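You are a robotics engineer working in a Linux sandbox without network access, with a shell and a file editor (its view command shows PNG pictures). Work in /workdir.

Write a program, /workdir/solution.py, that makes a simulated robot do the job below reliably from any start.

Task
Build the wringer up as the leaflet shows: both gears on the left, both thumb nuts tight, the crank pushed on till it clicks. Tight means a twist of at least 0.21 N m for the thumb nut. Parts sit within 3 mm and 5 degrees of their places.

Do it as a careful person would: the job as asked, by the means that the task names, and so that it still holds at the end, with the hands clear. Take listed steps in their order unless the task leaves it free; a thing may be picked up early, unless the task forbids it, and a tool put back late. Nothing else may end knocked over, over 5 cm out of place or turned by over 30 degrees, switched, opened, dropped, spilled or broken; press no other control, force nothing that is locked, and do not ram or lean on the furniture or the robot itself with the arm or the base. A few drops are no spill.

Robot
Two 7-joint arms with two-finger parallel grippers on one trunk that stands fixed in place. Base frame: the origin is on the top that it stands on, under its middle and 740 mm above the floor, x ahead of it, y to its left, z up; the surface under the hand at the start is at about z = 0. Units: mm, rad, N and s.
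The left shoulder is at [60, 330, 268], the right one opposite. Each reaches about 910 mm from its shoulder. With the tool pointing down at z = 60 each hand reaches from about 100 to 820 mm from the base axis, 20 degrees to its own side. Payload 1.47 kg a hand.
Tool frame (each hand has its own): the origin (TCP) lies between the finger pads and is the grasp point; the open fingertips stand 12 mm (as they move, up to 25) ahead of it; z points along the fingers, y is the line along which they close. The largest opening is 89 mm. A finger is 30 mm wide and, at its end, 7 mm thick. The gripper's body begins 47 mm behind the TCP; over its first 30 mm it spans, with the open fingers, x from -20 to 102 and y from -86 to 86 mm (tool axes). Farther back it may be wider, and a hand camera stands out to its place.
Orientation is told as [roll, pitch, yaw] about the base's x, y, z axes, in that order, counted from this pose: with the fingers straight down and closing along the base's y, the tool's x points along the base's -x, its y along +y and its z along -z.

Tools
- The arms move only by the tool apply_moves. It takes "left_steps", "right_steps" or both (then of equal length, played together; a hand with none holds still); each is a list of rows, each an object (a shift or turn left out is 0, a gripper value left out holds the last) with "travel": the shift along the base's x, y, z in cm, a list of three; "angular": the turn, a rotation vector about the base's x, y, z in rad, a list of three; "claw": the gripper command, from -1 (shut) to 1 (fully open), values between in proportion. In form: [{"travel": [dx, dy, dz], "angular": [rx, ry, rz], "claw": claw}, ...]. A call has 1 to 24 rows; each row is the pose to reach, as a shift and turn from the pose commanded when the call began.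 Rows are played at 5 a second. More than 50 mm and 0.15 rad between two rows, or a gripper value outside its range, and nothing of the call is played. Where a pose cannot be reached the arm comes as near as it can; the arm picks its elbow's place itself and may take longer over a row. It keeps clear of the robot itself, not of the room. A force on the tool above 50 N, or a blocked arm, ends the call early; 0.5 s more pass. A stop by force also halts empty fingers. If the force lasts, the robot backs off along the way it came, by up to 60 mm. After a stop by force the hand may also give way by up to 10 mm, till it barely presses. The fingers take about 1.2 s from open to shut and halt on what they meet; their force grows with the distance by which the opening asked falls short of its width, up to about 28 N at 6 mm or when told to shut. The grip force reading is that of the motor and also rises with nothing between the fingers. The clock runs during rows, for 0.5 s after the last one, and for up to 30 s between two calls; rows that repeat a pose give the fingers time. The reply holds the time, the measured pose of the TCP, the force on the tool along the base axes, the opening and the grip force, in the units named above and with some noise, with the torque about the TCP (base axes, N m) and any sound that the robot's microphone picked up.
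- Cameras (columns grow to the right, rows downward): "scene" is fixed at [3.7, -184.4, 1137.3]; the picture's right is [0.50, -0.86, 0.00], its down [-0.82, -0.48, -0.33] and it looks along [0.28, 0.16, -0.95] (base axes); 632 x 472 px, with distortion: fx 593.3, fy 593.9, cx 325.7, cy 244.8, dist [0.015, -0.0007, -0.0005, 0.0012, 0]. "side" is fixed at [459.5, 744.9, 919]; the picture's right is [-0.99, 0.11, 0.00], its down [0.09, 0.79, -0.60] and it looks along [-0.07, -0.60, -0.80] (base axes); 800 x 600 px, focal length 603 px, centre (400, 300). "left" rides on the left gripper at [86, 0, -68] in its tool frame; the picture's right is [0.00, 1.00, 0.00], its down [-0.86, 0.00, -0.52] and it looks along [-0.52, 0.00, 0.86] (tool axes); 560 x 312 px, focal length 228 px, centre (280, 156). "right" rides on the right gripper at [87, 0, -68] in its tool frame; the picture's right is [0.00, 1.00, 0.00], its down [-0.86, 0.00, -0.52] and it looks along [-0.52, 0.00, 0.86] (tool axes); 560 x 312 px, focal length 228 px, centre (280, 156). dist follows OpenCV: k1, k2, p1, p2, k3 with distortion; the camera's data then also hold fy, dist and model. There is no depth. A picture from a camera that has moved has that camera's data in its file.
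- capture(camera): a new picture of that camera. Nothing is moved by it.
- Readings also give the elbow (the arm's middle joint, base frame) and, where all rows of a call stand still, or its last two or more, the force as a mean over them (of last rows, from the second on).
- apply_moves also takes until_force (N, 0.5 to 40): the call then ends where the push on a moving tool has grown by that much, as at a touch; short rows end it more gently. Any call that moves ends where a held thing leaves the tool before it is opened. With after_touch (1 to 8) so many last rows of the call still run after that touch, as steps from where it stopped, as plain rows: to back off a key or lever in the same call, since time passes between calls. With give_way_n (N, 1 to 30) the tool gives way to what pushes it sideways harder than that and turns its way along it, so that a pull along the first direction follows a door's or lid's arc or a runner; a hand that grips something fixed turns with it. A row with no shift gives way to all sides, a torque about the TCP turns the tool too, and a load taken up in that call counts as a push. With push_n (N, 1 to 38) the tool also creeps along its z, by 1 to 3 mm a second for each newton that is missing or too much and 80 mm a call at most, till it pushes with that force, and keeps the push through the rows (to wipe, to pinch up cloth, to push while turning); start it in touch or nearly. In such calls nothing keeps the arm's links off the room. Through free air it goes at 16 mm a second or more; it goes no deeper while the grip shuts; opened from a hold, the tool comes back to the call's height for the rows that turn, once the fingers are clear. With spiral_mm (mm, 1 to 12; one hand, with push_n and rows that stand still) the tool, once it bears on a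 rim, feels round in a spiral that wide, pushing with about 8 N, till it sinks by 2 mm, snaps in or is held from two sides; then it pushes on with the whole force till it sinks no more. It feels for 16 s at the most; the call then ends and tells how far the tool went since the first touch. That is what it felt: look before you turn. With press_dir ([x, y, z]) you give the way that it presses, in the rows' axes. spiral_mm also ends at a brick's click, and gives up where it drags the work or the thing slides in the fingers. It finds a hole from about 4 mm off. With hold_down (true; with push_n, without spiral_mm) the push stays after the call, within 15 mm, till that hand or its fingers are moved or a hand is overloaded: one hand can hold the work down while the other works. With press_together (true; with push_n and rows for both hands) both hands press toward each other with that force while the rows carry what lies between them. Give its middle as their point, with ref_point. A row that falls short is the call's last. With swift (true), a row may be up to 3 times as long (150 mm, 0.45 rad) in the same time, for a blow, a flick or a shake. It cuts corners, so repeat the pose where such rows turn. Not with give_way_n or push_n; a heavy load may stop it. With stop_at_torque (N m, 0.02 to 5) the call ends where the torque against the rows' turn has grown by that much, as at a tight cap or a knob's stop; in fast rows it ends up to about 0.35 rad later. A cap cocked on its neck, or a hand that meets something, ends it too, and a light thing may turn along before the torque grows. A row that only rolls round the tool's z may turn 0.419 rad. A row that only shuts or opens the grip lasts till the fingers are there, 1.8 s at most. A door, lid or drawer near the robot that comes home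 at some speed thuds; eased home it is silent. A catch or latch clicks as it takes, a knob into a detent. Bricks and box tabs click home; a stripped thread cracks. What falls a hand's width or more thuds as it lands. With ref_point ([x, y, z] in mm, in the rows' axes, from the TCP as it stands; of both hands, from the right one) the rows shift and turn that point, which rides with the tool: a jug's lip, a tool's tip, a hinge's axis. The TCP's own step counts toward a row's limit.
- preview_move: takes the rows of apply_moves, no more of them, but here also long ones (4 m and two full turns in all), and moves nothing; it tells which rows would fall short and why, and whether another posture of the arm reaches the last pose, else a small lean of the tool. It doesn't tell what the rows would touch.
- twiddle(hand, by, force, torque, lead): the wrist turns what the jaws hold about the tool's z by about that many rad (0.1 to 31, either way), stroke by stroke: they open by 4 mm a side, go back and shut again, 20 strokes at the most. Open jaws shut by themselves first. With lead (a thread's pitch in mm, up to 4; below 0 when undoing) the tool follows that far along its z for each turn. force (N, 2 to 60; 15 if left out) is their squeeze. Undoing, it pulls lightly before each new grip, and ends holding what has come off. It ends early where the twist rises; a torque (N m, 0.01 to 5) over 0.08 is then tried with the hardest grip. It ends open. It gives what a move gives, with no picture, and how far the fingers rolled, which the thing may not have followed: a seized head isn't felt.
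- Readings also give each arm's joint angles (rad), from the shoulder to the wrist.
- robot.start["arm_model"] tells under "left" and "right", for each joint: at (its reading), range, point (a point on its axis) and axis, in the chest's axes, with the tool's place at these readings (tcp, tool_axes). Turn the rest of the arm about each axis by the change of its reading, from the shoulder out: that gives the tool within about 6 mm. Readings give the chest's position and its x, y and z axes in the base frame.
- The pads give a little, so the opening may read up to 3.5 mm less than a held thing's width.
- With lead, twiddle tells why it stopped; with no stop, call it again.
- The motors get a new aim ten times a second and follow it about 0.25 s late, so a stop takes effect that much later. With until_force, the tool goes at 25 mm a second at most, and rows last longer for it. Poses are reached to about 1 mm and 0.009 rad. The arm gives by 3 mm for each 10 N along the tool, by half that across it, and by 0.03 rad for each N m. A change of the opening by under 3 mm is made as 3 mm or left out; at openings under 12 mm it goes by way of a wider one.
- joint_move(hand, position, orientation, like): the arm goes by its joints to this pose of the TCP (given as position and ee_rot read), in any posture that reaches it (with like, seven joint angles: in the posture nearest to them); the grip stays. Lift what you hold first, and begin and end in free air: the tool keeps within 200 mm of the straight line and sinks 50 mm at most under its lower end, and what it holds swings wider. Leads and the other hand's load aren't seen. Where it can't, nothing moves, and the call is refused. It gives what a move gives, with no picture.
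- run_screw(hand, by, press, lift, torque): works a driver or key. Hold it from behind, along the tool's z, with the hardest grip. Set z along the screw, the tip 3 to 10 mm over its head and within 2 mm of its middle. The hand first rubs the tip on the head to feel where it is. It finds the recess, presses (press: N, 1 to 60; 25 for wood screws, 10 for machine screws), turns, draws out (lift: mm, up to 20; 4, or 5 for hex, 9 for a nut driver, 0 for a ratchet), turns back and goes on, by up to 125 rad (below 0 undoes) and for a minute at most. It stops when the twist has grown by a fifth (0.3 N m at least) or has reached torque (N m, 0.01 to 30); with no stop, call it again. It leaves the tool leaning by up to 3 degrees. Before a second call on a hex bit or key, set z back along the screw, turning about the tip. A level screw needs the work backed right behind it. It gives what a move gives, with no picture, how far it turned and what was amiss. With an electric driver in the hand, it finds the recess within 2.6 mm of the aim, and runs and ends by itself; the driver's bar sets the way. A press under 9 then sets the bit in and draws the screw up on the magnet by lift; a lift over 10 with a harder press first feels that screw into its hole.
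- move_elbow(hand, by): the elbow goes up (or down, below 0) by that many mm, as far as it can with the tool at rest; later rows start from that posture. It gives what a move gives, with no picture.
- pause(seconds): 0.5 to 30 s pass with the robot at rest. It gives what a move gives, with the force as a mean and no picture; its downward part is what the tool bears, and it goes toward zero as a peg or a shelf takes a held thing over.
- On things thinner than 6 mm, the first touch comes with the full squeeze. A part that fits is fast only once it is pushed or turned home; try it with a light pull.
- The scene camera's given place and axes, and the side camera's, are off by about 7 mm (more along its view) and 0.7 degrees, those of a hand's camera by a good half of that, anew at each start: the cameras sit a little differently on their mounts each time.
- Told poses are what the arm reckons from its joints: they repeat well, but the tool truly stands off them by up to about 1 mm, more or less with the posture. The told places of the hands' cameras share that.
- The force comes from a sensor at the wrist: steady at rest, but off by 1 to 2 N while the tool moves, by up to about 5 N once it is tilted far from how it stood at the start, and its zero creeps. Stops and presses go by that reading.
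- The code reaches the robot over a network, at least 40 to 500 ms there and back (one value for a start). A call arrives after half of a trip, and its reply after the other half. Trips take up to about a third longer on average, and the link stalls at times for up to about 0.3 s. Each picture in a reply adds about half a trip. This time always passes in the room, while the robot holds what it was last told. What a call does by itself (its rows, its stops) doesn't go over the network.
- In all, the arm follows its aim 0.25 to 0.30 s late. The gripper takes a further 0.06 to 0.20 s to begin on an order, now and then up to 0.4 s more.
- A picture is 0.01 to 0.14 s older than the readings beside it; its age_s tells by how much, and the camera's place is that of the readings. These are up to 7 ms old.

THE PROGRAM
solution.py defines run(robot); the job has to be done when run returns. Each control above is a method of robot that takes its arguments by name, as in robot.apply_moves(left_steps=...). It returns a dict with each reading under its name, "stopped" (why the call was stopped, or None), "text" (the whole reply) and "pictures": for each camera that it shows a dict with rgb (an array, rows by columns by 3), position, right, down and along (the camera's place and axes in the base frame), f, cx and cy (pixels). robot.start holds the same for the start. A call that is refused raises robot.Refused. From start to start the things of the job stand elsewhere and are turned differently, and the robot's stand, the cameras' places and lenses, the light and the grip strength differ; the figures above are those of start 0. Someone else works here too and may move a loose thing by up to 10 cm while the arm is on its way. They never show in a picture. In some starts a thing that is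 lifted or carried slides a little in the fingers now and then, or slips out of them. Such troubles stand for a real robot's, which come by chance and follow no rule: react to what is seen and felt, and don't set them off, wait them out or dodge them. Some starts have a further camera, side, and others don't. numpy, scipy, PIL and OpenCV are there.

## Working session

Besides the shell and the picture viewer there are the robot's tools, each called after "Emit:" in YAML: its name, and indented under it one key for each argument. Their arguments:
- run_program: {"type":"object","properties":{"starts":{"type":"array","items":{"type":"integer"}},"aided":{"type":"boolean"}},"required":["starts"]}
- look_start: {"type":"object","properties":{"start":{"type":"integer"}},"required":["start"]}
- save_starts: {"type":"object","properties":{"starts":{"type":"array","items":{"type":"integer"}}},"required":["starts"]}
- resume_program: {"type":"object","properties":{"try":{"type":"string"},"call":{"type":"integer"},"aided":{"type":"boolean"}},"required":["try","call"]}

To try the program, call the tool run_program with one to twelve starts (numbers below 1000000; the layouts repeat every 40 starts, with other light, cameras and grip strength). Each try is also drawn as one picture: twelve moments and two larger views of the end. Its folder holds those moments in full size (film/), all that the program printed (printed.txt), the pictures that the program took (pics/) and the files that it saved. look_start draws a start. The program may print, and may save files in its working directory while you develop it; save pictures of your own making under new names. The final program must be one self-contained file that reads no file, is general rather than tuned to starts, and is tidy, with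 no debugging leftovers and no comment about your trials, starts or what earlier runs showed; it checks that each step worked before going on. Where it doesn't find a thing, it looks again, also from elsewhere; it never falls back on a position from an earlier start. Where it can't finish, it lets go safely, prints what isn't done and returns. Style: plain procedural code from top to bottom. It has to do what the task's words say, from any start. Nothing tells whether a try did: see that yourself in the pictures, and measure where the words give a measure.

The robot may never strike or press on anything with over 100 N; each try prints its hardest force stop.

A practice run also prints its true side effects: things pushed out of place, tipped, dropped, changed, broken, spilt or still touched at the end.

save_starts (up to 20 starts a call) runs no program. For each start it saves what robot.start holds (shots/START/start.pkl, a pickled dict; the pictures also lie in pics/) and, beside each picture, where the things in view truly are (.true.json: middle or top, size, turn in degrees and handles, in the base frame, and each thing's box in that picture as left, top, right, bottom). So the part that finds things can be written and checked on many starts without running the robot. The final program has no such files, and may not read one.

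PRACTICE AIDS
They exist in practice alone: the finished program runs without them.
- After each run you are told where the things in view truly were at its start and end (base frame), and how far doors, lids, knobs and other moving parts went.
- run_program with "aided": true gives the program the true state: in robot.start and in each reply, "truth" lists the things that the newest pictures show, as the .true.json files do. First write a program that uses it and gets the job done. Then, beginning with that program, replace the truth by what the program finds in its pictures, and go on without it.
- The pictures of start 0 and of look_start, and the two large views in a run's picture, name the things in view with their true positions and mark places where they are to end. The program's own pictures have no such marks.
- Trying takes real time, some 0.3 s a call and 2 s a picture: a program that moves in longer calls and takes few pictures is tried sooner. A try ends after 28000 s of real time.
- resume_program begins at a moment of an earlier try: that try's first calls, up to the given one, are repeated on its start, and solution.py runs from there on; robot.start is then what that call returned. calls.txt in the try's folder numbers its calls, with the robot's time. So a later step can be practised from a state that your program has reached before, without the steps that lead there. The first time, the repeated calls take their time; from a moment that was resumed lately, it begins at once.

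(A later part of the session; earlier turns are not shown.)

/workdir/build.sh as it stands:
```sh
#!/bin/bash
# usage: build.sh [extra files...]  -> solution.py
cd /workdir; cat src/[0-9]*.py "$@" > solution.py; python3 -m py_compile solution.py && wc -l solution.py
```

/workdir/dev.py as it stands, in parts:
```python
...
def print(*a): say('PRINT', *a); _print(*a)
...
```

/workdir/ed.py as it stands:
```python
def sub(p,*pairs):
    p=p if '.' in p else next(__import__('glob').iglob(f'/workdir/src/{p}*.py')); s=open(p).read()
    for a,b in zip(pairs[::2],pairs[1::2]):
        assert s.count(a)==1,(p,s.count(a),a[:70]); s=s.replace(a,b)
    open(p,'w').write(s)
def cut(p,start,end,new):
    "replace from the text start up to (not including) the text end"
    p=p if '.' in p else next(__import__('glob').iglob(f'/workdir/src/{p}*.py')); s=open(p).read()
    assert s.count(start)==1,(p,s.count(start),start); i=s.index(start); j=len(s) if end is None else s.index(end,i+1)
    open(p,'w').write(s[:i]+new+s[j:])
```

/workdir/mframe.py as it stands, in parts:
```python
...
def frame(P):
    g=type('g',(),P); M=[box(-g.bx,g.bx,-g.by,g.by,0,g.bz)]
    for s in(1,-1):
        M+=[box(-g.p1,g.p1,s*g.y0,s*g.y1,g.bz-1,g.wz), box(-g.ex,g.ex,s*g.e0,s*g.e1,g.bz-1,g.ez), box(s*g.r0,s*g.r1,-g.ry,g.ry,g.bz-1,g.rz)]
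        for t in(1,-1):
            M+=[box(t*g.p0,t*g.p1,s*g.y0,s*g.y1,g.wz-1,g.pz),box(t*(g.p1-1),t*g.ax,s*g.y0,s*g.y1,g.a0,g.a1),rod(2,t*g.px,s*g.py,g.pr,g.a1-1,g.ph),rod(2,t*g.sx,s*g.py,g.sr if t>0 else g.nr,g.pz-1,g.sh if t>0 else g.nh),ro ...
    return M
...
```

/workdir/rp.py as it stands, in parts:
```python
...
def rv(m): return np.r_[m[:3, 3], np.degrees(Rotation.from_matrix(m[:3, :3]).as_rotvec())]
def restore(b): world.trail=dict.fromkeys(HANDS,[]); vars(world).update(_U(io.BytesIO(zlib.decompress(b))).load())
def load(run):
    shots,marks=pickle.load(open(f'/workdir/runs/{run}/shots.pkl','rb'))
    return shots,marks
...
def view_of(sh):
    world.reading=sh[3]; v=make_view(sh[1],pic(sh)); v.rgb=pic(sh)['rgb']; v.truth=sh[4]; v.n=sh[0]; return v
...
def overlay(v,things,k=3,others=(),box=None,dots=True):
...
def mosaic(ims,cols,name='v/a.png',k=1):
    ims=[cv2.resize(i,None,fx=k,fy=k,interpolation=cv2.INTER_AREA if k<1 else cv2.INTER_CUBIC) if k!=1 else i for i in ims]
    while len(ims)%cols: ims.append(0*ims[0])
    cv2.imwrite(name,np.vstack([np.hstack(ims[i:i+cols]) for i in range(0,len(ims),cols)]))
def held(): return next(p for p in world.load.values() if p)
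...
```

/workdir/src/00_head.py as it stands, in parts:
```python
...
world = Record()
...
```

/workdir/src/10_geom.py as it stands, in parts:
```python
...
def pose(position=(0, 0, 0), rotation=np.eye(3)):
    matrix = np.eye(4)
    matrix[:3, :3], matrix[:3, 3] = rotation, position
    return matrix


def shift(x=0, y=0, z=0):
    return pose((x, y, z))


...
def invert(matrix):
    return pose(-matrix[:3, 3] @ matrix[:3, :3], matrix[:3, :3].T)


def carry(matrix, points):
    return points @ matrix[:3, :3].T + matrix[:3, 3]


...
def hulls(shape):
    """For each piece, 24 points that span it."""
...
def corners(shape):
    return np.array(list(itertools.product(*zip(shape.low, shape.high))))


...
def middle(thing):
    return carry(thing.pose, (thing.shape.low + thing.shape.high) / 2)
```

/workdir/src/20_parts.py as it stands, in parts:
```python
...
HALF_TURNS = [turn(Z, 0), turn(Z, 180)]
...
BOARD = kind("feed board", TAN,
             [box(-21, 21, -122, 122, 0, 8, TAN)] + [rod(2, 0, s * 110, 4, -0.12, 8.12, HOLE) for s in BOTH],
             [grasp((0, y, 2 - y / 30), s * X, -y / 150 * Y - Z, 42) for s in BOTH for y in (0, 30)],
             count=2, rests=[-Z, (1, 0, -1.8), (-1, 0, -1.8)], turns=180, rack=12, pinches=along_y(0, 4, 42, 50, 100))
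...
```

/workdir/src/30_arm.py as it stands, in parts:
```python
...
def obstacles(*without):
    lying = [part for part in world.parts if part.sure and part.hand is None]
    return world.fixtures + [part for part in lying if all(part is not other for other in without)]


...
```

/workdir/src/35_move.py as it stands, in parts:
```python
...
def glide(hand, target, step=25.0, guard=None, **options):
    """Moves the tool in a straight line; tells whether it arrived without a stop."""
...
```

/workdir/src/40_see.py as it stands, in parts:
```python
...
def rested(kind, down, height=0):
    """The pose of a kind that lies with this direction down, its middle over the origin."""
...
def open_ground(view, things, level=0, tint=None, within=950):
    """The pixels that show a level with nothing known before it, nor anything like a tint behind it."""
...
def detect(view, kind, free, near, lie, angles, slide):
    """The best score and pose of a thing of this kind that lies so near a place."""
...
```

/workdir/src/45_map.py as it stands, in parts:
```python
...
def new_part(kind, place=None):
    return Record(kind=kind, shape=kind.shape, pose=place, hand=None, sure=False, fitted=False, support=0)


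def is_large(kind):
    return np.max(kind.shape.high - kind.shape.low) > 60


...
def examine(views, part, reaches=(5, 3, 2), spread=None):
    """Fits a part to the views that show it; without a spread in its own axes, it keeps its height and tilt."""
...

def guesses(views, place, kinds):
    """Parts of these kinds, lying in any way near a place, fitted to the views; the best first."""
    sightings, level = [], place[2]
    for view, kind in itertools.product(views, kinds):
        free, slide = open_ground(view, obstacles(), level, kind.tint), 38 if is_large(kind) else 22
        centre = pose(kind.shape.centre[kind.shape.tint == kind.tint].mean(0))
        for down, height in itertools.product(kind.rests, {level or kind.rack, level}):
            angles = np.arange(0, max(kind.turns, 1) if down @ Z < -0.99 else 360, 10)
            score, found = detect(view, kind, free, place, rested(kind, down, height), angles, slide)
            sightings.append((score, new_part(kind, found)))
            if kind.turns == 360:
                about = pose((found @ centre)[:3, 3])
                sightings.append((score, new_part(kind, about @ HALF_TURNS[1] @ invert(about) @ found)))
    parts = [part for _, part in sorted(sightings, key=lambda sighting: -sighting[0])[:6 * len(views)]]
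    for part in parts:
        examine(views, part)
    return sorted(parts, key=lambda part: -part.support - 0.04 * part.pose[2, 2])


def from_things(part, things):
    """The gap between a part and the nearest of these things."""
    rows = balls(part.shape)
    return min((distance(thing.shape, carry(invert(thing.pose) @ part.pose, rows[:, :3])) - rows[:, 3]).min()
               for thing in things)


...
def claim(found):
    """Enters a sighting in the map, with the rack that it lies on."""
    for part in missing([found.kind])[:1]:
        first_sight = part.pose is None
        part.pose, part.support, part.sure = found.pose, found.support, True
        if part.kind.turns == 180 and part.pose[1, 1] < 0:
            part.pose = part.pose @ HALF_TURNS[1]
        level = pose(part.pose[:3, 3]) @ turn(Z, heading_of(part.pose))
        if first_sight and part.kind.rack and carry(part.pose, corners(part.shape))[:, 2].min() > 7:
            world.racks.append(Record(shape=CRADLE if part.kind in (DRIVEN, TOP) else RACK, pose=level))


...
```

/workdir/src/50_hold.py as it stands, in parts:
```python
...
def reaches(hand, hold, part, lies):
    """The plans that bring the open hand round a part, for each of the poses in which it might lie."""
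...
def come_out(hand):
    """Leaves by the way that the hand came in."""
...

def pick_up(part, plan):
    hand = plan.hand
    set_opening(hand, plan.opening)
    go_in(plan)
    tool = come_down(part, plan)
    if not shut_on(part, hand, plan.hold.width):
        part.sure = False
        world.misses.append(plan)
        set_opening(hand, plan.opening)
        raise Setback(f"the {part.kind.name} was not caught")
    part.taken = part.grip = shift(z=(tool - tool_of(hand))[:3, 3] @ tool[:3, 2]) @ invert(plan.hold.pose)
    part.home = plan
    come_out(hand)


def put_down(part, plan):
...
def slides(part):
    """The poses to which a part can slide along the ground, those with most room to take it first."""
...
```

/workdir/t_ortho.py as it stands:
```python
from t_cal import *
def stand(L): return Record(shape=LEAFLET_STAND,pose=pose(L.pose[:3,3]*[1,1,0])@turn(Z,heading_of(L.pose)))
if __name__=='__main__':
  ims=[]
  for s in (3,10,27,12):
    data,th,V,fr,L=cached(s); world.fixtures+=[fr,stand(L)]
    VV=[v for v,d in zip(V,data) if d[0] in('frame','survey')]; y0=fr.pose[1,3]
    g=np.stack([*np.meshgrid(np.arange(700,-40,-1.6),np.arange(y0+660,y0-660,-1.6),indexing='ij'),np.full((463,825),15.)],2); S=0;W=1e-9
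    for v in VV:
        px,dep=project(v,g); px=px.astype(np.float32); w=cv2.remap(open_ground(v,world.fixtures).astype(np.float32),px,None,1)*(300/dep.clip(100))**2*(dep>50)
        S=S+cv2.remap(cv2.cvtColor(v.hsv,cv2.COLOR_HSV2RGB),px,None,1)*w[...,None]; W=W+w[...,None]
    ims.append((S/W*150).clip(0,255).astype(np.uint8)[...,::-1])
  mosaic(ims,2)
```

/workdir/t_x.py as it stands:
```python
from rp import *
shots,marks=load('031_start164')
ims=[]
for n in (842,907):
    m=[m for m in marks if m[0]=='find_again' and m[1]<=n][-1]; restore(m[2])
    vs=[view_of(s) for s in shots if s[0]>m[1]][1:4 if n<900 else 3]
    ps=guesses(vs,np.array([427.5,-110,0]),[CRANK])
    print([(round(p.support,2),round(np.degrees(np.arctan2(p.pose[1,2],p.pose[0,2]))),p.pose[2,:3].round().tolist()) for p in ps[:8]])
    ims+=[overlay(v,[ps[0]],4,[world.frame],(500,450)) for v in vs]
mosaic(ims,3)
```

```bash
cd /workdir && cp -r src src_bak4 && cat > e.py <<'EOF'
from ed import *
cut('45','def guesses(views, place, kinds):','def from_things(','''def end_for_end(part):
    """A part like this one, turned half round the middle of what has its colour."""
    points = hulls(part.shape)[part.shape.tint == part.kind.tint]
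    about = pose(carry(part.pose, (points.min((0, 1)) + points.max((0, 1))) / 2))
    return new_part(part.kind, about @ HALF_TURNS[1] @ invert(about) @ part.pose)


def guesses(views, place, kinds):
    """Parts of these kinds, lying in any way near a place, fitted to the views; the best first."""
    sightings, level = [], place[2]
    for view, kind in itertools.product(views, kinds):
        free, slide = open_ground(view, obstacles(), level, kind.tint), 38 if is_large(kind) else 22
        for down, height in itertools.product(kind.rests, {level or kind.rack, level}):
            angles = np.arange(0, max(kind.turns, 1) if down @ Z < -0.99 else 360, 10)
            score, found = detect(view, kind, free, place, rested(kind, down, height), angles, slide)
            sightings.append((score, new_part(kind, found)))
    parts = [part for _, part in sorted(sightings, key=lambda sighting: -sighting[0])[:6 * len(views)]]
    for part in list(parts):
        examine(views, part)
        if part.kind.turns == 360:
            parts.append(end_for_end(part))
            examine(views, parts[-1])
    return sorted(parts, key=lambda part: -part.support - 0.04 * part.pose[2, 2])


''')
EOF
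PYTHONPATH=. python3 e.py && ./build.sh && cat lib.py | head -20 && python3 t_x.py; cat t_det.py
```

```text
2176 solution.py
# loads the source modules into one namespace for offline work
import glob,pickle,json,sys,os,time
import numpy as np
np.set_printoptions(suppress=True,precision=2,linewidth=200)
for _f in sorted(glob.glob('/workdir/src/[0-9]*.py')): exec(compile(open(_f).read(),_f,'exec'))
NAMES={k.name:k for k in KINDS}; NAMES['crank handle']=CRANK
def truth(s):
    th={}
    for f in glob.glob(f'/workdir/shots/{s}/pics/*.true.json'):
        for t in json.load(open(f))['things']: th[(t['name'],tuple(t['centre']))]=t
    return list(th.values())
def start(s): return pickle.load(open(f'/workdir/shots/{s}/start.pkl','rb'))
def true_pose(t):
    n=t['name']; c=np.array(t['centre']); a=t['yaw']
    if n=='leaflet': return pose([*c[:2],0])@turn(Z,a+90)@shift(-96.5)
    k=NAMES[n]
    if k in(DRIVEN,TOP): return pose(c)@turn(Z,a+180)@shift(0,4.5 if k is DRIVEN else -4)
    if k is CRANK: return pose(c)@turn(Z,a)@shift(-35,35)@turn(Y,-90)
    return pose([*c[:2],t['foot_top_z'][0]])@turn(Z,a+90)
[(np.float64(0.93), -15, [0.0, -1.0, 0.0]), (np.float64(0.93), -15, [0.0, -1.0, 0.0]), (np.float64(0.92), -15, [0.0, -1.0, 0.0]), (np.float64(0.66), 165, [-0.0, -1.0, -0.0]), (np.float64(0.66), 165, [-0.0, -1.0, -0.0]), (np.float64(0.66), 165, [-0.0, -1.0, -0.0]), (np.float64(0.58), -16, [-1.0, -0.0, 0.0]), (np.float64(0.58), -16, [-1.0, -0.0, 0.0])]
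[(np.float64(0.85), -15, [0.0, -1.0, 0.0]), (np.float64(0.85), -15, [0.0, -1.0, 0.0]), (np.float64(0.64), 165, [0.0, -1.0, 0.0]), (np.float64(0.64), 165, [0.0, -1.0, 0.0]), (np.float64(0.56), -16, [-1.0, -0.0, -0.0]), (np.float64(0.54), -16, [-1.0, -0.0, -0.0]), (np.float64(0.48), -15, [1.0, 0.0, -0.0]), (np.float64(0.47), 165, [1.0, -0.0, -0.0])]
from lib import *
def setup(s):
    st=start(s); world.reading=st; world.arms={h:model_arm(st,h) for h in HANDS}; world.mounts={h:np.eye(4) for h in HANDS}; world.load={h:None for h in HANDS}; world.parts=[]; world.fixtures=[]
    return st
def overlay(im,view,thing,col=(255,0,255),k=1,others=()):
    e=visible_edges(view,thing,others,1)
    for u,v in ((e.pixels+.5)*k-.5).round().astype(int):
        if 0<=v<im.shape[0] and 0<=u<im.shape[1]: im[v,u]=col
if __name__=='__main__':
  ims=[]
  for s in map(int,sys.argv[1:]):
    st=setup(s); T=truth(s)
    for h in HANDS:
        t0=time.time(); v=make_view(h,st['pictures'][h]); im=cv2.resize(st['pictures'][h]['rgb'][...,::-1],None,fx=1.5,fy=1.5); free=open_ground(v,[]); known=[]
        for k in (LEAFLET,FRAME)+KINDS:
            out=[]
            for px in patches(v,k,free):
                ang=np.arange(-20,21,10) if k in(FRAME,LEAFLET) else np.arange(0,max(k.turns,1),10)
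                sc,p=detect(v,k,free,px,[rested(k,k.rests[1 if k is CRANK else 0],k.rack)],ang)
                if sc>.35:
                    th=Record(shape=k.shape,pose=p); r=fit([v],th,leeway((10,10,.5),(.3,.3,10)),(5,3,2),others=known); th.pose=r.pose
                    d=min([np.linalg.norm(middle(th)[:2]-middle(Record(shape=k.shape,pose=true_pose(t)))[:2]) for t in T if NAMES.get(t['name']) is k]+[999])
                    out.append((sc,r.support,d,th))
            out.sort(key=lambda o:-o[0])
            print(s,h,k.name,' | '.join(f'{a:.2f} {b:.2f} {"OK" if d<20 else "x" if d<999 else middle(th).round()}' for a,b,d,th in out))
            for o in out[:k.count]:
                overlay(im,v,o[3],k=1.5)
            if k in(FRAME,LEAFLET) and out: known.append(out[0][3]); free=open_ground(v,known)
        ims.append(im); print('t',round(time.time()-t0,1))
  cv2.imwrite('v/a.png',np.vstack([np.hstack(ims[i:i+2]) for i in range(0,len(ims),2)]))
```

```bash
cd /workdir && cat lg.sh; grep -n "identify\|PRINT" runs/031_start176/log.txt | cut -c1-200 | head -60
```

```text
#!/bin/bash
# lg.sh run [from-pattern] [width]
sed -n "/${2:-=====}/,\$p" /workdir/runs/$1/log.txt | sed -e 's/ cpu [0-9.]*$//' -e 's/  */ /g' -e 's/\[ /[/g' -e 's/: the force on the tool changed by as much as was asked.*/ GUARD/' -e 's/stopped in row \([0-9]*\) ([a-z]* hand)/row \1/' -e 's/measure_grip/mg/' -e 's/apply_moves/am/' | grep -v 'do_step ok' | cut -c1-${3:-200}
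2:[68 125] identify 1 views at [490.  296.8   0. ]: feed board 0.98 [490.2 297.7  13.6] up [-0.  0.  1.] cpu 0.4
3:[73 135] identify 1 views at [400.  336.8   0. ]: feed board 0.98 [401.1 335.3  15.1] up [-0. -0.  1.] cpu 0.3
4:[76 141] identify 1 views at [ 530.  -288.2    0. ]: top bar 0.85 [ 528.4 -287.1   16.8] up [-0.  0.  1.] cpu 0.1
5:[79 146] identify 2 views at [ 530.  -288.2    0. ]: top bar 0.91 [ 528.8 -287.2   16.4] up [-0.  0.  1.] cpu 0.3
6:[82 153] identify 1 views at [247.5 366.8   0. ]: driven roller 0.97 [249.3 359.1  30.2] up [0. 0. 1.] cpu 0.2
7:[85 157] identify 1 views at [320.  371.8   0. ]: top roller 0.93 [323.2 367.9  30.3] up [-0.  0.  1.] cpu 0.2
8:[91 169] identify 1 views at [ 417.5 -283.2    0. ]: drip pan 0.89 [ 416.7 -278.5   10.2] up [ 0. -0.  1.] cpu 0.1
9:[95 177] identify 1 views at [650.  404.3   0. ]: crank 0.79 [638.3 383.3  12.3] up [ 1. -0. -0.] cpu 0.3
10:[99 184] identify 2 views at [650.  404.3   0. ]: crank 0.84 [638.6 383.6  12.3] up [ 1. -0. -0.] cpu 0.7
11:[103 193] identify 1 views at [ 275.  -348.2    0. ]: thumb nut 0.93 [ 276.5 -345.2    6.6] up [-0.  0.  1.] cpu 0.5
12:[106 197] identify 1 views at [ 215.  -390.7    0. ]: thumb nut 0.96 [ 216.6 -387.9    6.7] up [-0. -0.  1.] cpu 0.6
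13:[109 202] identify 1 views at [122.5 -95.7   0. ]: pressure block 0.91 [121.6 -95.1  11.1] up [-0.  0.  1.] cpu 0.6
14:[112 208] identify 1 views at [ 145.  -395.7    0. ]: pressure block 0.91 [ 141.  -396.5   11.1] up [-0.  0.  1.] cpu 0.6
15:[116 214] identify 1 views at [ 290.  -185.7    0. ]: bearing fork 0.67 [ 289.  -190.5   25.1] up [-0. -0.  1.] cpu 0.5
16:[119 221] identify 2 views at [ 290.  -185.7    0. ]: bearing fork 0.83 [ 288.6 -190.3   25.1] up [-0.  0.  1.] cpu 1.3
17:[123 230] identify 1 views at [ 152.5 -243.2    0. ]: bearing fork 0.80 [ 144.9 -245.5   25.1] up [0. 0. 1.] cpu 0.5
18:[127 237] identify 2 views at [ 152.5 -243.2    0. ]: bearing fork 0.84 [ 145.  -246.    25.1] up [-0. -0.  1.] cpu 1.4
19:[131 244] identify 1 views at [ 320.  -263.2    0. ]: pressure spring 0.89 [ 321.4 -262.4    9. ] up [-0. -0.  1.] cpu 0.1
20:[134 247] identify 1 views at [ 440.  -110.7    0. ]: pressure spring 0.93 [ 441.5 -110.6    9. ] up [-0.  0.  1.] cpu 0.1
85:[407 690] identify 1 views at [ 209.4 -205.9    0. ]: pressure block 0.62 [ 210.6 -205.9   11. ] up [ 0. -0.  1.] cpu 0.3
86:[410 695] identify 2 views at [ 209.4 -205.9    0. ]: pressure block 0.83 [ 210.7 -206.    11. ] up [ 0. -0.  1.] cpu 3.0
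145:[637 1197] identify 1 views at [ 244.4 -275.5    0. ]: thumb nut 0.93 [ 245.2 -275.5    6.6] up [-0.  0.  1.] cpu 0.1
146:[640 1202] identify 2 views at [ 244.4 -275.5    0. ]: thumb nut 0.90 [ 245.1 -275.5    6.6] up [ 0. -0.  1.] cpu 0.2
206:[784 1590] identify 1 views at [595.6 354.2   0. ]: crank 0.89 [596.2 354.4  12. ] up [ 1.  0. -0.] cpu 0.3
207:[787 1595] identify 2 views at [595.6 354.2   0. ]: crank 0.83 [596.2 354.5  12.2] up [ 1.  0. -0.] cpu 3.7
213:[814 1646] identify 1 views at [525.  319.3   0. ]: crank 0.67 [537.1 300.3  34.8] up [ 0. -1. -0.] cpu 0.3
214:[817 1651] identify 2 views at [525.  319.3   0. ]: crank 0.92 [556.9 288.9  12. ] up [ 1.  0. -0.] cpu 0.9
220:[840 1689] identify 1 views at [525.2 318.8   0. ]: crank 0.69 [523.4 318.1  12. ] up [ 1. -0.  0.] cpu 0.3
221:[843 1694] identify 2 views at [525.2 318.8   0. ]: crank 0.64 [525.9 318.8  12. ] up [ 1. -0.  0.] cpu 4.0
222:[846 1706] identify 3 views at [525.2 318.8   0. ]: crank 0.62 [526.2 318.7  12. ] up [ 1. -0.  0.] cpu 5.9
224:[852 1719] identify 1 views at [497.5 316.8   0. ]: crank 0.68 [524.2 318.2  12.1] up [ 1. -0.  0.] cpu 0.3
225:[855 1725] identify 2 views at [497.5 316.8   0. ]: crank 0.63 [526.4 318.7  12. ] up [ 1. -0.  0.] cpu 3.9
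226:[858 1736] identify 3 views at [497.5 316.8   0. ]: crank 0.66 [526.8 318.7  12.1] up [1. 0. 0.] cpu 7.6
228:[858 1736] PRINT crank: no way was found to bring the crank to its place
230:[864 1752] identify 1 views at [497.5 316.8   0. ]: crank 0.65 [524.2 317.8  12.1] up [ 1. -0.  0.] cpu 0.3
231:[867 1757] identify 2 views at [497.5 316.8   0. ]: crank 0.63 [526.6 318.7  12. ] up [1. 0. 0.] cpu 4.6
232:[870 1770] identify 3 views at [497.5 316.8   0. ]: crank 0.66 [526.9 318.7  12.1] up [1. 0. 0.] cpu 7.9
235:[875 1787] PRINT crank: the crank does not lie as it was seen
237:[882 1795] identify 1 views at [497.5 316.8   0. ]: crank 0.63 [524.1 318.4  12.1] up [ 1. -0.  0.] cpu 0.3
238:[885 1800] identify 2 views at [497.5 316.8   0. ]: crank 0.62 [526.3 318.8  12. ] up [1. 0. 0.] cpu 5.1
239:[888 1813] identify 3 views at [497.5 316.8   0. ]: crank 0.65 [526.8 318.8  12.1] up [1. 0. 0.] cpu 7.7
242:[893 1829] PRINT crank: the crank does not lie as it was seen
244:[900 1838] identify 1 views at [497.5 316.8   0. ]: crank 0.64 [524.2 318.   12.1] up [ 1. -0.  0.] cpu 0.3
245:[903 1843] identify 2 views at [497.5 316.8   0. ]: crank 0.63 [526.5 318.7  12. ] up [ 1. -0.  0.] cpu 4.6
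246:[906 1855] identify 3 views at [497.5 316.8   0. ]: crank 0.66 [526.8 318.7  12.1] up [1. 0. 0.] cpu 6.8
252:[937 1911] identify 1 views at [524.9 319.6   0. ]: crank 0.78 [512.1 317.3  34.9] up [ 0. -1. -0.] cpu 0.3
253:[940 1917] identify 2 views at [524.9 319.6   0. ]: crank 0.96 [519.5 320.3  41.7] up [ 0.  -1.   0.2] cpu 5.1
```

```bash
cd /workdir && grep -n "identify\|PRINT\|pick_up\|put_down" runs/031_start166/log.txt | cut -c1-200 | head -90
```

```text
2:[68 157] identify 1 views at [482.5 375.4   0. ]: feed board 0.99 [481.3 376.1  14.6] up [ 0. -0.  1.] cpu 0.4
3:[73 168] identify 1 views at [390.  375.4   0. ]: feed board 0.82 [388.3 376.6  15.4] up [-0. -0.  1.] cpu 0.4
4:[78 180] identify 2 views at [390.  375.4   0. ]: feed board 0.91 [388.2 375.5  14.9] up [0. 0. 1.] cpu 0.9
5:[81 189] identify 1 views at [ 532.5 -284.6    0. ]: top bar 0.93 [ 531.6 -283.5   16.8] up [ 0. -0.  1.] cpu 0.1
6:[85 199] identify 1 views at [247.5 367.9   0. ]: driven roller 0.93 [249.3 360.4  30.2] up [0. 0. 1.] cpu 0.2
7:[88 204] identify 1 views at [320.  372.9   0. ]: top roller 0.92 [323.3 369.2  30.3] up [-0.  0.  1.] cpu 0.2
8:[94 219] identify 1 views at [ 400.  -254.6    0. ]: drip pan 0.89 [ 398.5 -252.9   10.2] up [-0.  0.  1.] cpu 0.1
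9:[98 227] identify 1 views at [595.  377.9   0. ]: crank 0.64 [600.2 356.3  12. ] up [ 1.  0. -0.] cpu 0.3
10:[101 234] identify 2 views at [595.  377.9   0. ]: crank 0.57 [600.7 355.3  11.9] up [1. 0. 0.] cpu 0.8
11:[104 244] identify 3 views at [595.  377.9   0. ]: crank 0.68 [600.3 355.2  12. ] up [ 1. -0.  0.] cpu 1.3
12:[108 254] identify 1 views at [ 175.  -129.6    0. ]: thumb nut 0.96 [ 173.5 -128.     6.6] up [-0. -0.  1.] cpu 0.5
13:[111 259] identify 1 views at [ 290.  -174.6    0. ]: thumb nut 0.96 [ 287.4 -174.3    6.6] up [-0. -0.  1.] cpu 0.5
14:[114 267] identify 1 views at [ 192.5 -364.6    0. ]: pressure block 0.89 [ 187.7 -369.1   11. ] up [ 0. -0.  1.] cpu 0.6
15:[117 272] identify 1 views at [ 265.  -307.1    0. ]: pressure block 0.92 [ 262.1 -308.9   11.1] up [ 0. -0.  1.] cpu 0.6
16:[120 279] identify 1 views at [ 430.  -112.1    0. ]: bearing fork 0.54 [ 435.5 -119.4   25.1] up [ 0. -0.  1.] cpu 0.6
17:[124 288] identify 2 views at [ 430.  -112.1    0. ]: bearing fork 0.68 [ 436.3 -118.8   25.1] up [0. 0. 1.] cpu 1.2
18:[129 302] identify 3 views at [ 430.  -112.1    0. ]: bearing fork 0.77 [ 436.2 -118.7   25.1] up [0. 0. 1.] cpu 1.9
19:[133 311] identify 1 views at [ 385.  -117.1    0. ]: bearing fork 0.86 [ 377.3 -114.2   25.1] up [-0.  0.  1.] cpu 0.5
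20:[138 324] identify 2 views at [ 385.  -117.1    0. ]: bearing fork 0.82 [ 377.2 -113.8   25.2] up [0. 0. 1.] cpu 1.2
21:[141 331] identify 1 views at [ 180.  -187.1    0. ]: pressure spring 0.93 [ 181.1 -187.     9. ] up [-0. -0.  1.] cpu 0.1
22:[144 336] identify 1 views at [ 395.  -429.6    0. ]: pressure spring 0.85 [ 395.8 -433.1    9. ] up [-0. -0.  1.] cpu 0.1
23:[149 347] identify 2 views at [ 395.  -429.6    0. ]: pressure spring 0.87 [ 395.3 -432.5    9.2] up [ 0. -0.  1.] cpu 0.2
26:[161 371] pick_up drip pan right sup 0.95 moved [-0.5  0.5  0.3] width 3.0 cost 0.2 lean 0 cpu 0.4
36:[201 460] pick_up bearing fork left sup 0.83 moved [1.1 0.1 0. ] width 23.3 cost 0.1 lean 0 cpu 0.6
46:[240 532] pick_up bearing fork right sup 0.89 moved [-0.4  0.   0. ] width 23.3 cost 1.6 lean 20 cpu 0.4
55:[276 602] pick_up driven roller right sup 0.97 moved [-0.5  1.8  0.2] width 35.5 cost 0.2 lean 1 cpu 0.7
64:[315 678] pick_up top roller right sup 0.94 moved [-0.9  1.7  0.1] width 35.9 cost 0.5 lean 12 cpu 0.6
73:[355 751] pick_up pressure block left sup 0.79 moved [ 0.1 -0.9  0. ] width 23.3 cost 0.2 lean 0 cpu 0.6
75:[363 762] PRINT left pressure block: the pressure block left the left hand
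77:[373 785] identify 1 views at [457.5  95.4   0. ]: pressure block 0.94 [460.3 100.2   9.8] up [ 0.  -0.8 -0.6] cpu 0.6
78:[378 796] identify 2 views at [457.5  95.4   0. ]: pressure block 0.92 [460.4 100.    9.8] up [ 0.  -0.8 -0.6] cpu 1.4
81:[390 820] pick_up pressure block right sup 0.92 moved [-0.7  1.7  0. ] width 23.3 cost 3.3 lean 20 cpu 0.4
92:[437 913] pick_up pressure block right sup 0.93 moved [ 0.1  0.5 -0. ] width 35.5 cost 0.8 lean 20 cpu 0.4
94:[449 943] identify 1 views at [455.5  75.1   0. ]: pressure block 0.81 [455.6  64.5  11.6] up [ 0. -1.  0.] cpu 0.3
95:[454 954] identify 2 views at [455.5  75.1   0. ]: pressure block 0.88 [455.7  74.4  11.5] up [-0. -1. -0.] cpu 3.0
96:[454 954] put_down pressure block at [455.1  62.4  27.4] cpu 5.0
99:[468 985] pick_up pressure block right sup 0.89 moved [-0.6  0.  -0. ] width 35.9 cost 0.8 lean 27 cpu 0.6
101:[482 1014] identify 1 views at [490.   75.5   0. ]: pressure block 0.90 [489.7  74.5  11.1] up [ 0. -0.  1.] cpu 0.3
102:[486 1024] identify 2 views at [490.   75.5   0. ]: pressure block 0.86 [489.9  74.4  11. ] up [ 0. -0.  1.] cpu 3.3
103:[486 1024] put_down pressure block at [490.   56.3  24.2] cpu 5.3
105:[498 1049] pick_up pressure block left sup 0.85 moved [0.4 1.5 0. ] width 23.3 cost 0.1 lean 0 cpu 0.4
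114:[534 1119] pick_up pressure spring left sup 0.90 moved [-0.6 -0.7  0.1] width 16.3 cost 0.2 lean 0 cpu 2.1
125:[578 1193] pick_up pressure spring right sup 0.82 moved [-0.3  0.7 -0. ] width 16.3 cost 0.1 lean 0 cpu 0.4
128:[582 1199] PRINT right spring: the pressure spring left the right hand
130:[591 1217] identify 1 views at [ 425.  -239.6    0. ]: pressure spring 0.93 [ 426.7 -239.2    9. ] up [-0.  0.  1.] cpu 0.1
131:[596 1228] identify 2 views at [ 425.  -239.6    0. ]: pressure spring 0.97 [ 426.3 -239.5    9.1] up [-0.  0.  1.] cpu 0.2
134:[608 1251] pick_up pressure spring right sup 0.88 moved [-0.6 -0.4  0. ] width 16.6 cost 0.1 lean 0 cpu 0.3
143:[642 1310] pick_up top bar right sup 0.99 moved [ 0.7  0.1 -0.1] width 55.9 cost 0.2 lean 0 cpu 0.4
152:[684 1392] pick_up thumb nut left sup 0.81 moved [ 1.7 -1.2 -0. ] width 28.1 cost 0.1 lean 0 cpu 1.2
168:[739 1643] pick_up thumb nut left sup 0.78 moved [ 1.5 -1.4 -0. ] width 27.8 cost 0.2 lean 0 cpu 2.0
204:[785 1906] PRINT near feed board: the feed board left the left hand
206:[792 1918] identify 1 views at [485.  375.4   0. ]: feed board 0.98 [484.9 377.4  16.1] up [ 0. -0.  1.] cpu 0.4
207:[795 1925] identify 2 views at [485.  375.4   0. ]: feed board 0.98 [485.2 375.9  15.9] up [-0.1  0.   1. ] cpu 0.8
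210:[807 1947] pick_up feed board left sup 0.98 moved [ 0.1 -0.6  0.6] width 42.2 cost 0.3 lean 5 cpu 0.3
212:[817 1963] PRINT near feed board: the feed board left the left hand
214:[826 1981] identify 1 views at [192.5  45.4   0. ]: feed board 0.93 [190.2  48.7   4.2] up [-0.  0.  1.] cpu 0.4
215:[831 1993] identify 2 views at [192.5  45.4   0. ]: feed board 0.96 [189.7  48.5   6.3] up [-0.1 -0.   1. ] cpu 0.9
218:[845 2023] pick_up feed board right sup 0.99 moved [ 0.1 -0.1 -1.2] width 42.2 cost 0.3 lean 5 cpu 1.1
227:[877 2080] pick_up feed board left sup 0.98 moved [-0.  -0.   1.4] width 42.2 cost 0.4 lean 0 cpu 0.5
229:[880 2085] PRINT far feed board: the feed board left the left hand
231:[887 2096] identify 1 views at [430.  245.4   0. ]: feed board 0.99 [429.6 246.8  12.1] up [-0.  0.  1.] cpu 0.4
232:[893 2109] identify 2 views at [430.  245.4   0. ]: feed board 0.96 [430.3 245.3  12.1] up [-0.1  0.1  1. ] cpu 1.0
235:[905 2131] pick_up feed board right sup 0.99 moved [-0.4  0.5 -0.1] width 42.2 cost 0.3 lean 4 cpu 0.4
238:[913 2147] PRINT far feed board: the far feed board is not seen in the fingers
240:[927 2178] identify 1 views at [428.8 246.3   0. ]: feed board 0.99 [429.  246.    9.3] up [-0.  0.  1.] cpu 0.4
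241:[932 2192] identify 2 views at [428.8 246.3   0. ]: feed board 0.96 [429.4 245.4  11.3] up [-0.  0.  1.] cpu 1.1
242:[932 2192] put_down feed board at [431.4 244.1  33.7] cpu 4.0
245:[946 2224] pick_up feed board right sup 0.99 moved [-0.4 -0.2  0.7] width 42.2 cost 0.3 lean 4 cpu 0.7
248:[954 2240] PRINT far feed board: the far feed board is not seen in the fingers
250:[968 2273] identify 1 views at [429.  244.7   0. ]: feed board 0.98 [428.9 246.6   9.2] up [0. 0. 1.] cpu 0.3
251:[973 2284] identify 2 views at [429.  244.7   0. ]: feed board 0.94 [429.  245.2  12. ] up [-0.   0.1  1. ] cpu 1.0
252:[973 2284] put_down feed board at [430.4 244.4  32.9] cpu 4.0
255:[987 2315] pick_up feed board right sup 0.99 moved [ 0.1  0.2 -0.1] width 42.2 cost 0.2 lean 3 cpu 0.6
258:[995 2330] PRINT far feed board: the far feed board is not seen in the fingers
260:[1010 2364] identify 1 views at [428.5 246.2   0. ]: feed board 0.96 [427.6 249.7   9.1] up [0. 0. 1.] cpu 0.3
261:[1015 2376] identify 2 views at [428.5 246.2   0. ]: feed board 0.95 [428.2 249.   11.7] up [-0.1  0.   1. ] cpu 1.0
262:[1015 2376] put_down feed board at [429.2 243.9  33.6] cpu 3.4
265:[1029 2408] pick_up feed board right sup 0.99 moved [-0.3  0.1  0.2] width 42.2 cost 0.3 lean 4 cpu 0.6
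268:[1037 2424] PRINT far feed board: the far feed board is not seen in the fingers
270:[1051 2455] identify 1 views at [429.1 248.1   0. ]: feed board 0.96 [429.7 248.5  11.7] up [-0.  0.  1.] cpu 0.3
271:[1056 2467] identify 2 views at [429.1 248.1   0. ]: feed board 0.96 [429.9 248.6  10.7] up [-0.  0.  1.] cpu 0.9
272:[1056 2467] put_down feed board at [429.3 247.9  33.3] cpu 2.9
276:[1070 2500] PRINT far feed board: the feed board left the right hand
278:[1077 2510] identify 1 views at [437.5 247.9   0. ]: feed board 0.98 [436.4 248.2  11.5] up [ 0. -0.  1.] cpu 0.3
279:[1082 2521] identify 2 views at [437.5 247.9   0. ]: feed board 0.99 [436.  246.2  12.9] up [ 0.  -0.1  1. ] cpu 0.8
282:[1096 2549] pick_up feed board right sup 0.99 moved [ 0.   1.4 -0.8] width 42.2 cost 0.2 lean 4 cpu 0.5
285:[1104 2565] PRINT far feed board: the far feed board is not seen in the fingers
286:[1118 2595] identify 1 views at [435.1 247.5   0. ]: feed board 0.97 [435.5 249.3   9.7] up [ 0. -0.  1.] cpu 0.4
287:[1123 2609] identify 2 views at [435.1 247.5   0. ]: feed board 0.96 [435.5 248.1  12.2] up [ 0.1 -0.1  1. ] cpu 1.0
288:[1123 2609] put_down feed board at [436.2 244.9  34.5] cpu 3.5
```

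```bash
cd /workdir && cat > t_x.py <<'EOF'
from rp import *
shots,marks=load('031_start166')
m=[m for m in marks if m[0]=='pick_up' and m[1]<=905][-1]; restore(m[2])
p=[p for p in world.parts if p.kind is BOARD and not p.fitted][0]
print(rv(p.pose), rv(world.frame.pose), [rv(r.pose) for r in world.racks])
print([round(from_things(new_part(BOARD,shift(z=z)@p.pose),obstacles(p)),1) for z in range(0,140,10)])
vs=[view_of(s) for s in shots if 887<=s[0]<=913]
mosaic([overlay(v,[p],1,[world.frame],dots=False) for v in vs][:6],3)
EOF
python3 t_x.py; sed -n 228,240p runs/031_start166/log.txt | cut -c1-220
```

```text
[430.07 245.54   8.12   3.23   2.95  -2.41] [340.36  50.41  -0.04  -0.01  -0.12  -0.01] [array([481.34, 376.02,  10.61,   0.  ,   0.  ,   0.23]), array([388.18, 375.51,  10.87,   0.  ,   0.  ,   2.19]), array([ 531.61, -283.52,   11.8 ,    0.  ,    0.  ,    5.63]), array([249.29, 364.94,  30.24,   0.  ,   0.  ,  -0.06]), array([323.34, 365.23,  30.27,   0.  ,   0.  ,  -0.  ])]
[np.float64(1.8), np.float64(4.7), np.float64(13.4), np.float64(22.7), np.float64(21.4), np.float64(11.5), np.float64(1.7), np.float64(-8.3), np.float64(-4.1), np.float64(4.8), np.float64(8.1), np.float64(16.1), np.float64(25.4), np.float64(35.0)]
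[880 2084]    joint_move left [455.4, 244.4, 160.3] [0.6, 0.4, -0.4] 9.6 | heard: thud / stopped (left hand): the held thing left the tool; the commanded pose is now the measured one
[880 2085] PRINT far feed board: the feed board left the left hand
[880 2085] ===== far feed board
[887 2096] identify 1 views at [430.  245.4   0. ]: feed board 0.99 [429.6 246.8  12.1] up [-0.  0.  1.] cpu 0.4
[893 2109] identify 2 views at [430.  245.4   0. ]: feed board 0.96 [430.3 245.3  12.1] up [-0.1  0.1  1. ] cpu 1.0
[893 2109] find_again feed board cpu 3.5
[900 2121] examine 0.99 [-0.1 -0.5  0.1] cpu 0.0
[905 2131] pick_up feed board right sup 0.99 moved [-0.4  0.5 -0.1] width 42.2 cost 0.3 lean 4 cpu 0.4
[910 2146] post_watcher ['left', 'right'] cam [-101. -196.  326.] cpu 5.4
[913 2147] measure_grip 2 sup 0.02 change [ 0.1 -0.  -0.4 -0.1 -0.1  0.3] at [ 83.7  -0.1 155.8   0.1  24.4   0.4]  cpu 1.1
[913 2147] PRINT far feed board: the far feed board is not seen in the fingers
[920 2164]    apply_moves right [429.0, 245.0, 34.4] [0.4, -0.2, 0.3] 42.2 | stopped in row 7 (right hand): the force on the tool changed by as much as was asked; the commanded pose now lies on the row's line, as far alo
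[927 2178] identify 1 views at [428.8 246.3   0. ]: feed board 0.99 [429.  246.    9.3] up [-0.  0.  1.] cpu 0.4
```

View /workdir/v/a.png

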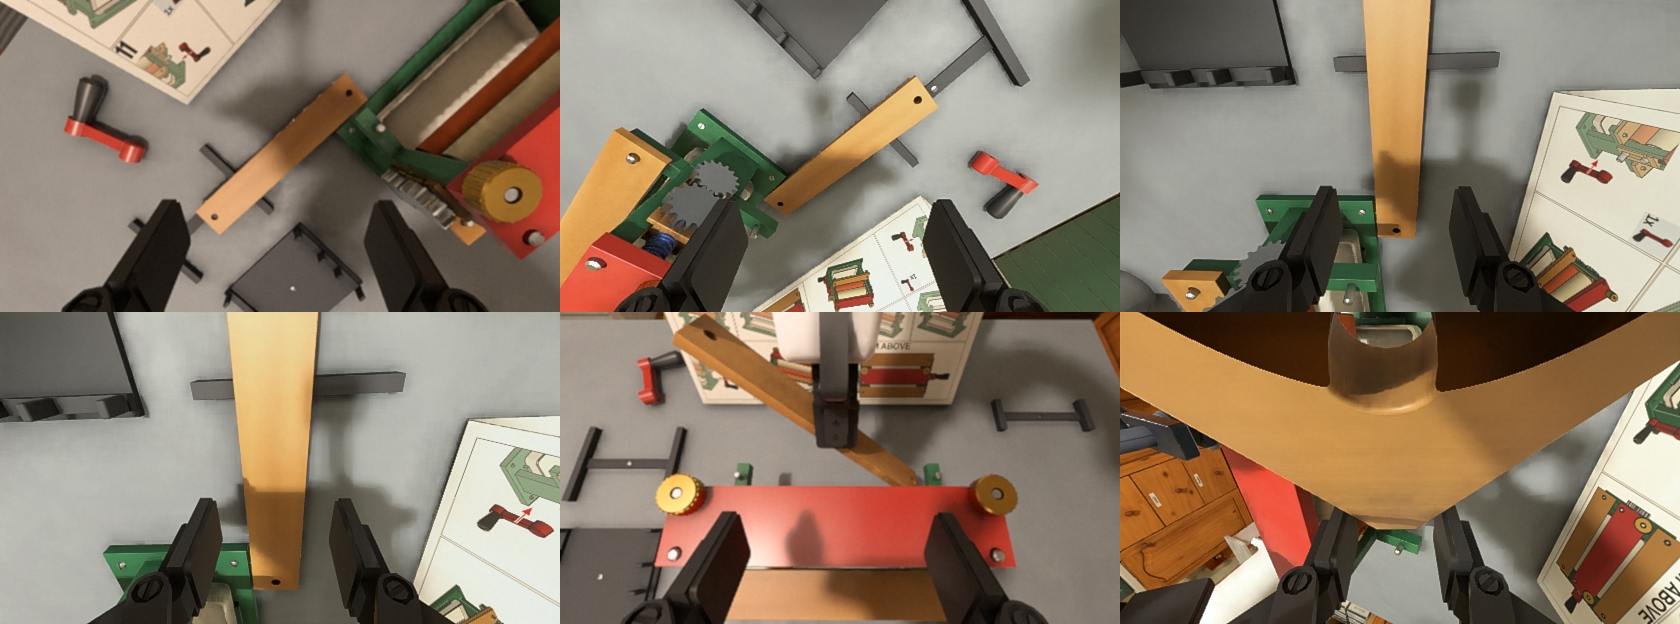

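```bash
cd /workdir && cat > e.py <<'EOF'
from ed import *
sub('45','''        if first_sight and part.kind.rack and carry(part.pose, corners(part.shape))[:, 2].min() > 7:
''','''        if first_sight and part.kind.rack and middle(part)[2] - np.ptp(corners(part.shape)[:, 2]) / 2 > 6:
''')
sub('50','''def pick_up(part, plan):
''','''def can_rise(part, plan):
    """Whether a part that lies as in a plan stays clear of things on that plan's way out."""
    gaps = [from_things(new_part(part.kind, pose(share * (plan.path[0] - plan.path[-1])[:3, 3]) @ plan.lie),
                        obstacles(part)) for share in np.linspace(0, 1, 16)]
    return min(gaps) > min(gaps[0], 0) - 1


def draw_clear(part, plan):
    """Slides a held part out from under what it would hit as it rises; gives the plan for where it then is."""
    for lie in [] if can_rise(part, plan) else slides(part):
        moved = lie @ invert(part.pose)
        for onward in reaches(plan.hand, plan.hold, part, [moved @ plan.lie]):
            if can_rise(part, onward):
                glide(plan.hand, shift(z=1.5) @ world.commanded[plan.hand])
                glide(plan.hand, moved @ world.commanded[plan.hand], 4, guard=12)
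                world.way_out[plan.hand] = onward.path
                return onward
    return plan


def pick_up(part, plan):
''','''    part.home = plan
    come_out(hand)
''','''    part.home = plan
    part.home = draw_clear(part, plan)
    come_out(hand)
''')
EOF
PYTHONPATH=. python3 e.py && ./build.sh && cat t_plan.py && cat > t_x.py <<'EOF'
from rp import *
import glob
# how often does can_rise fail for the plans that were really used?
for run in sorted(glob.glob('runs/03[01]_start*')):
    run=run.split('/')[1]
    try: shots,marks=load(run)
    except Exception as e: print(run,'-'); continue
    out=[]
    for name,n,st in marks:
        if name=='measure_grip':
            restore(st); p=held()
            if hasattr(p,'home'):
                key=(p.kind.name,tuple(p.home.lie[:3,3].round()))
                if key not in out:
                    out.append(key)
                    if not can_rise(p,p.home): print(run,n,key,[round(from_things(new_part(p.kind, pose(s * (p.home.path[0] - p.home.path[-1])[:3, 3]) @ p.home.lie), obstacles(p))) for s in np.linspace(0,1,16)])
    print(run,len(out))
    del shots,marks
EOF
python3 t_x.py
```

```text
2197 solution.py
from t_ortho import *
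def scene(s):
    st=start(s); wake_up(Record(start=st)); th=truth(s)
    for f in glob.glob(f'runs/008_start{s}/data.pkl'): th=pickle.load(open(f,'rb'))[2]
    lf=next(t for t in th if t['name']=='leaflet'); dr=next(t for t in th if t['name']=='driven roller')
    x,y=round(dr['centre'][0]+90,-1),round(dr['centre'][1]-311,-1)
    world.frame=Record(shape=FRAME.shape,pose=shift(x,y)); world.leaflet=Record(shape=LEAFLET_STAND,pose=true_pose(lf)@turn(Y,28))
    world.fixtures+=[world.frame,world.leaflet]; world.unknown=[Record(shape=solid([box(220,1200,y+q*WORK_SPAN,y+q*2000,0,270,DARK) for q in (1,)]),pose=np.eye(4))]
    c=map_cells(0); world.table=(c[...,0]<700)&(c[...,1]>y-490)
    world.parts=[new_part(k) for k in KINDS for _ in range(k.count)]
    for t in th:
        if t['name'] in NAMES:
            p=true_pose(t)
            if t['name']=='feed board' and t.get('tilt',0)>15: p=pose(t['centre'])@turn(Y,-t['tilt'])@shift(z=-4)
            claim(new_part(NAMES[t['name']],p))
def deg(pl): return f'{np.degrees(np.arccos(min(-pl.path[0][2,2],1))):.0f}'
def dry(st,spares):
    "the planning of fetch without the robot"
    offers=[(h,hold,pl) for h in HANDS for hold in st.kind.grasps if (pl:=fittings(h,hold,st))]
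    if not offers: return spares[0],f'NOOFFER({st.name})'
    o=''; t1=time.time()
    for left in (3,2,1,0):
        ch=[(*pr,p) for p in spares if (pr:=plan_transfer(p,p.pose,offers))]; best=min(ch,key=lambda c:c[0],default=None)
        if left and not is_handy(best,offers):
            pr,p=next(((pr,p) for p in spares if (pr:=plan_relay(p,offers))),(None,None))
            if not pr and best is None: pr,p=next(((pr,p) for p in spares if (pr:=plan_rescue(p))),(None,None)); o+='X'*bool(pr)
            if pr:
                o+=f'R{pr[0].hand[0]}[{pr[0].cost:.1f} g{min(column_gap(pr[0].path,pr[0].rows).min(),99):.0f}]{deg(pr[0])}/{deg(pr[1])}>'; o+=f'h{pr[0].hold.lift}' if pr[0].hold.lift else ''; p.pose=shift(z=-pr[0].hold.lift)@pr[1].lie; continue
        if best is None: return spares[0],o+f'FAIL({st.name})'
        g=column_gap(best[1].path,best[1].rows).min()
        return best[3],o+f'{best[1].hand[0]}{best[0]:.1f}'+(f'(g{g:.0f})' if g<18 else '')+(f':{time.time()-t1:.0f}s' if time.time()-t1>8 else '')
if __name__=='__main__':
  for s in map(int,sys.argv[1:]):
    try: scene(s)
    except StopIteration: continue
    out=[]; t0=time.time()
    for st in STEPS:
        spares=[p for p in world.parts if p.kind is st.kind and not p.fitted and p.sure]
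        if not spares: out.append('?'); continue
        p,o=dry(st,spares); out.append(o)
        p.fitted=True; p.pose=world.frame.pose@st.seat
    print(s,world.frame.pose[:2,3],' '.join(out),round(time.time()-t0),flush=True)
030_start120 15
030_start123 16
030_start129 15
030_start131 15
030_start133 15
030_start140 15
030_start142 -
030_start146 15
030_start147 15
030_start150 -
030_start154 15
030_start158 15
031_start161 15
031_start162 15
031_start164 15
031_start166 910 ('feed board', (np.float64(430.0), np.float64(246.0), np.float64(8.0))) [1, 1, 5, 9, 15, 20, 24, 23, 17, 12, 6, 0, -5, -7, -6, 0]
031_start166 951 ('feed board', (np.float64(429.0), np.float64(245.0), np.float64(8.0))) [0, 1, 4, 9, 15, 20, 23, 23, 17, 11, 6, 0, -5, -9, -5, 0]
031_start166 992 ('feed board', (np.float64(429.0), np.float64(246.0), np.float64(8.0))) [0, 0, 3, 8, 14, 19, 22, 23, 18, 12, 6, 1, -5, -10, -6, -1]
031_start166 1034 ('feed board', (np.float64(428.0), np.float64(249.0), np.float64(8.0))) [0, 0, 4, 9, 14, 20, 23, 23, 18, 12, 6, 1, -5, -9, -6, 0]
031_start166 1101 ('feed board', (np.float64(436.0), np.float64(248.0), np.float64(8.0))) [2, 2, 5, 9, 14, 20, 24, 23, 18, 12, 6, 1, -5, -8, -6, -1]
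031_start166 1142 ('feed board', (np.float64(435.0), np.float64(249.0), np.float64(8.0))) [1, 1, 4, 9, 15, 20, 24, 23, 17, 12, 6, 0, -5, -7, -6, 0]
031_start166 21
031_start170 15
031_start172 15
031_start176 15
031_start181 15
031_start182 15
031_start190 15
031_start193 15
031_start195 15
```

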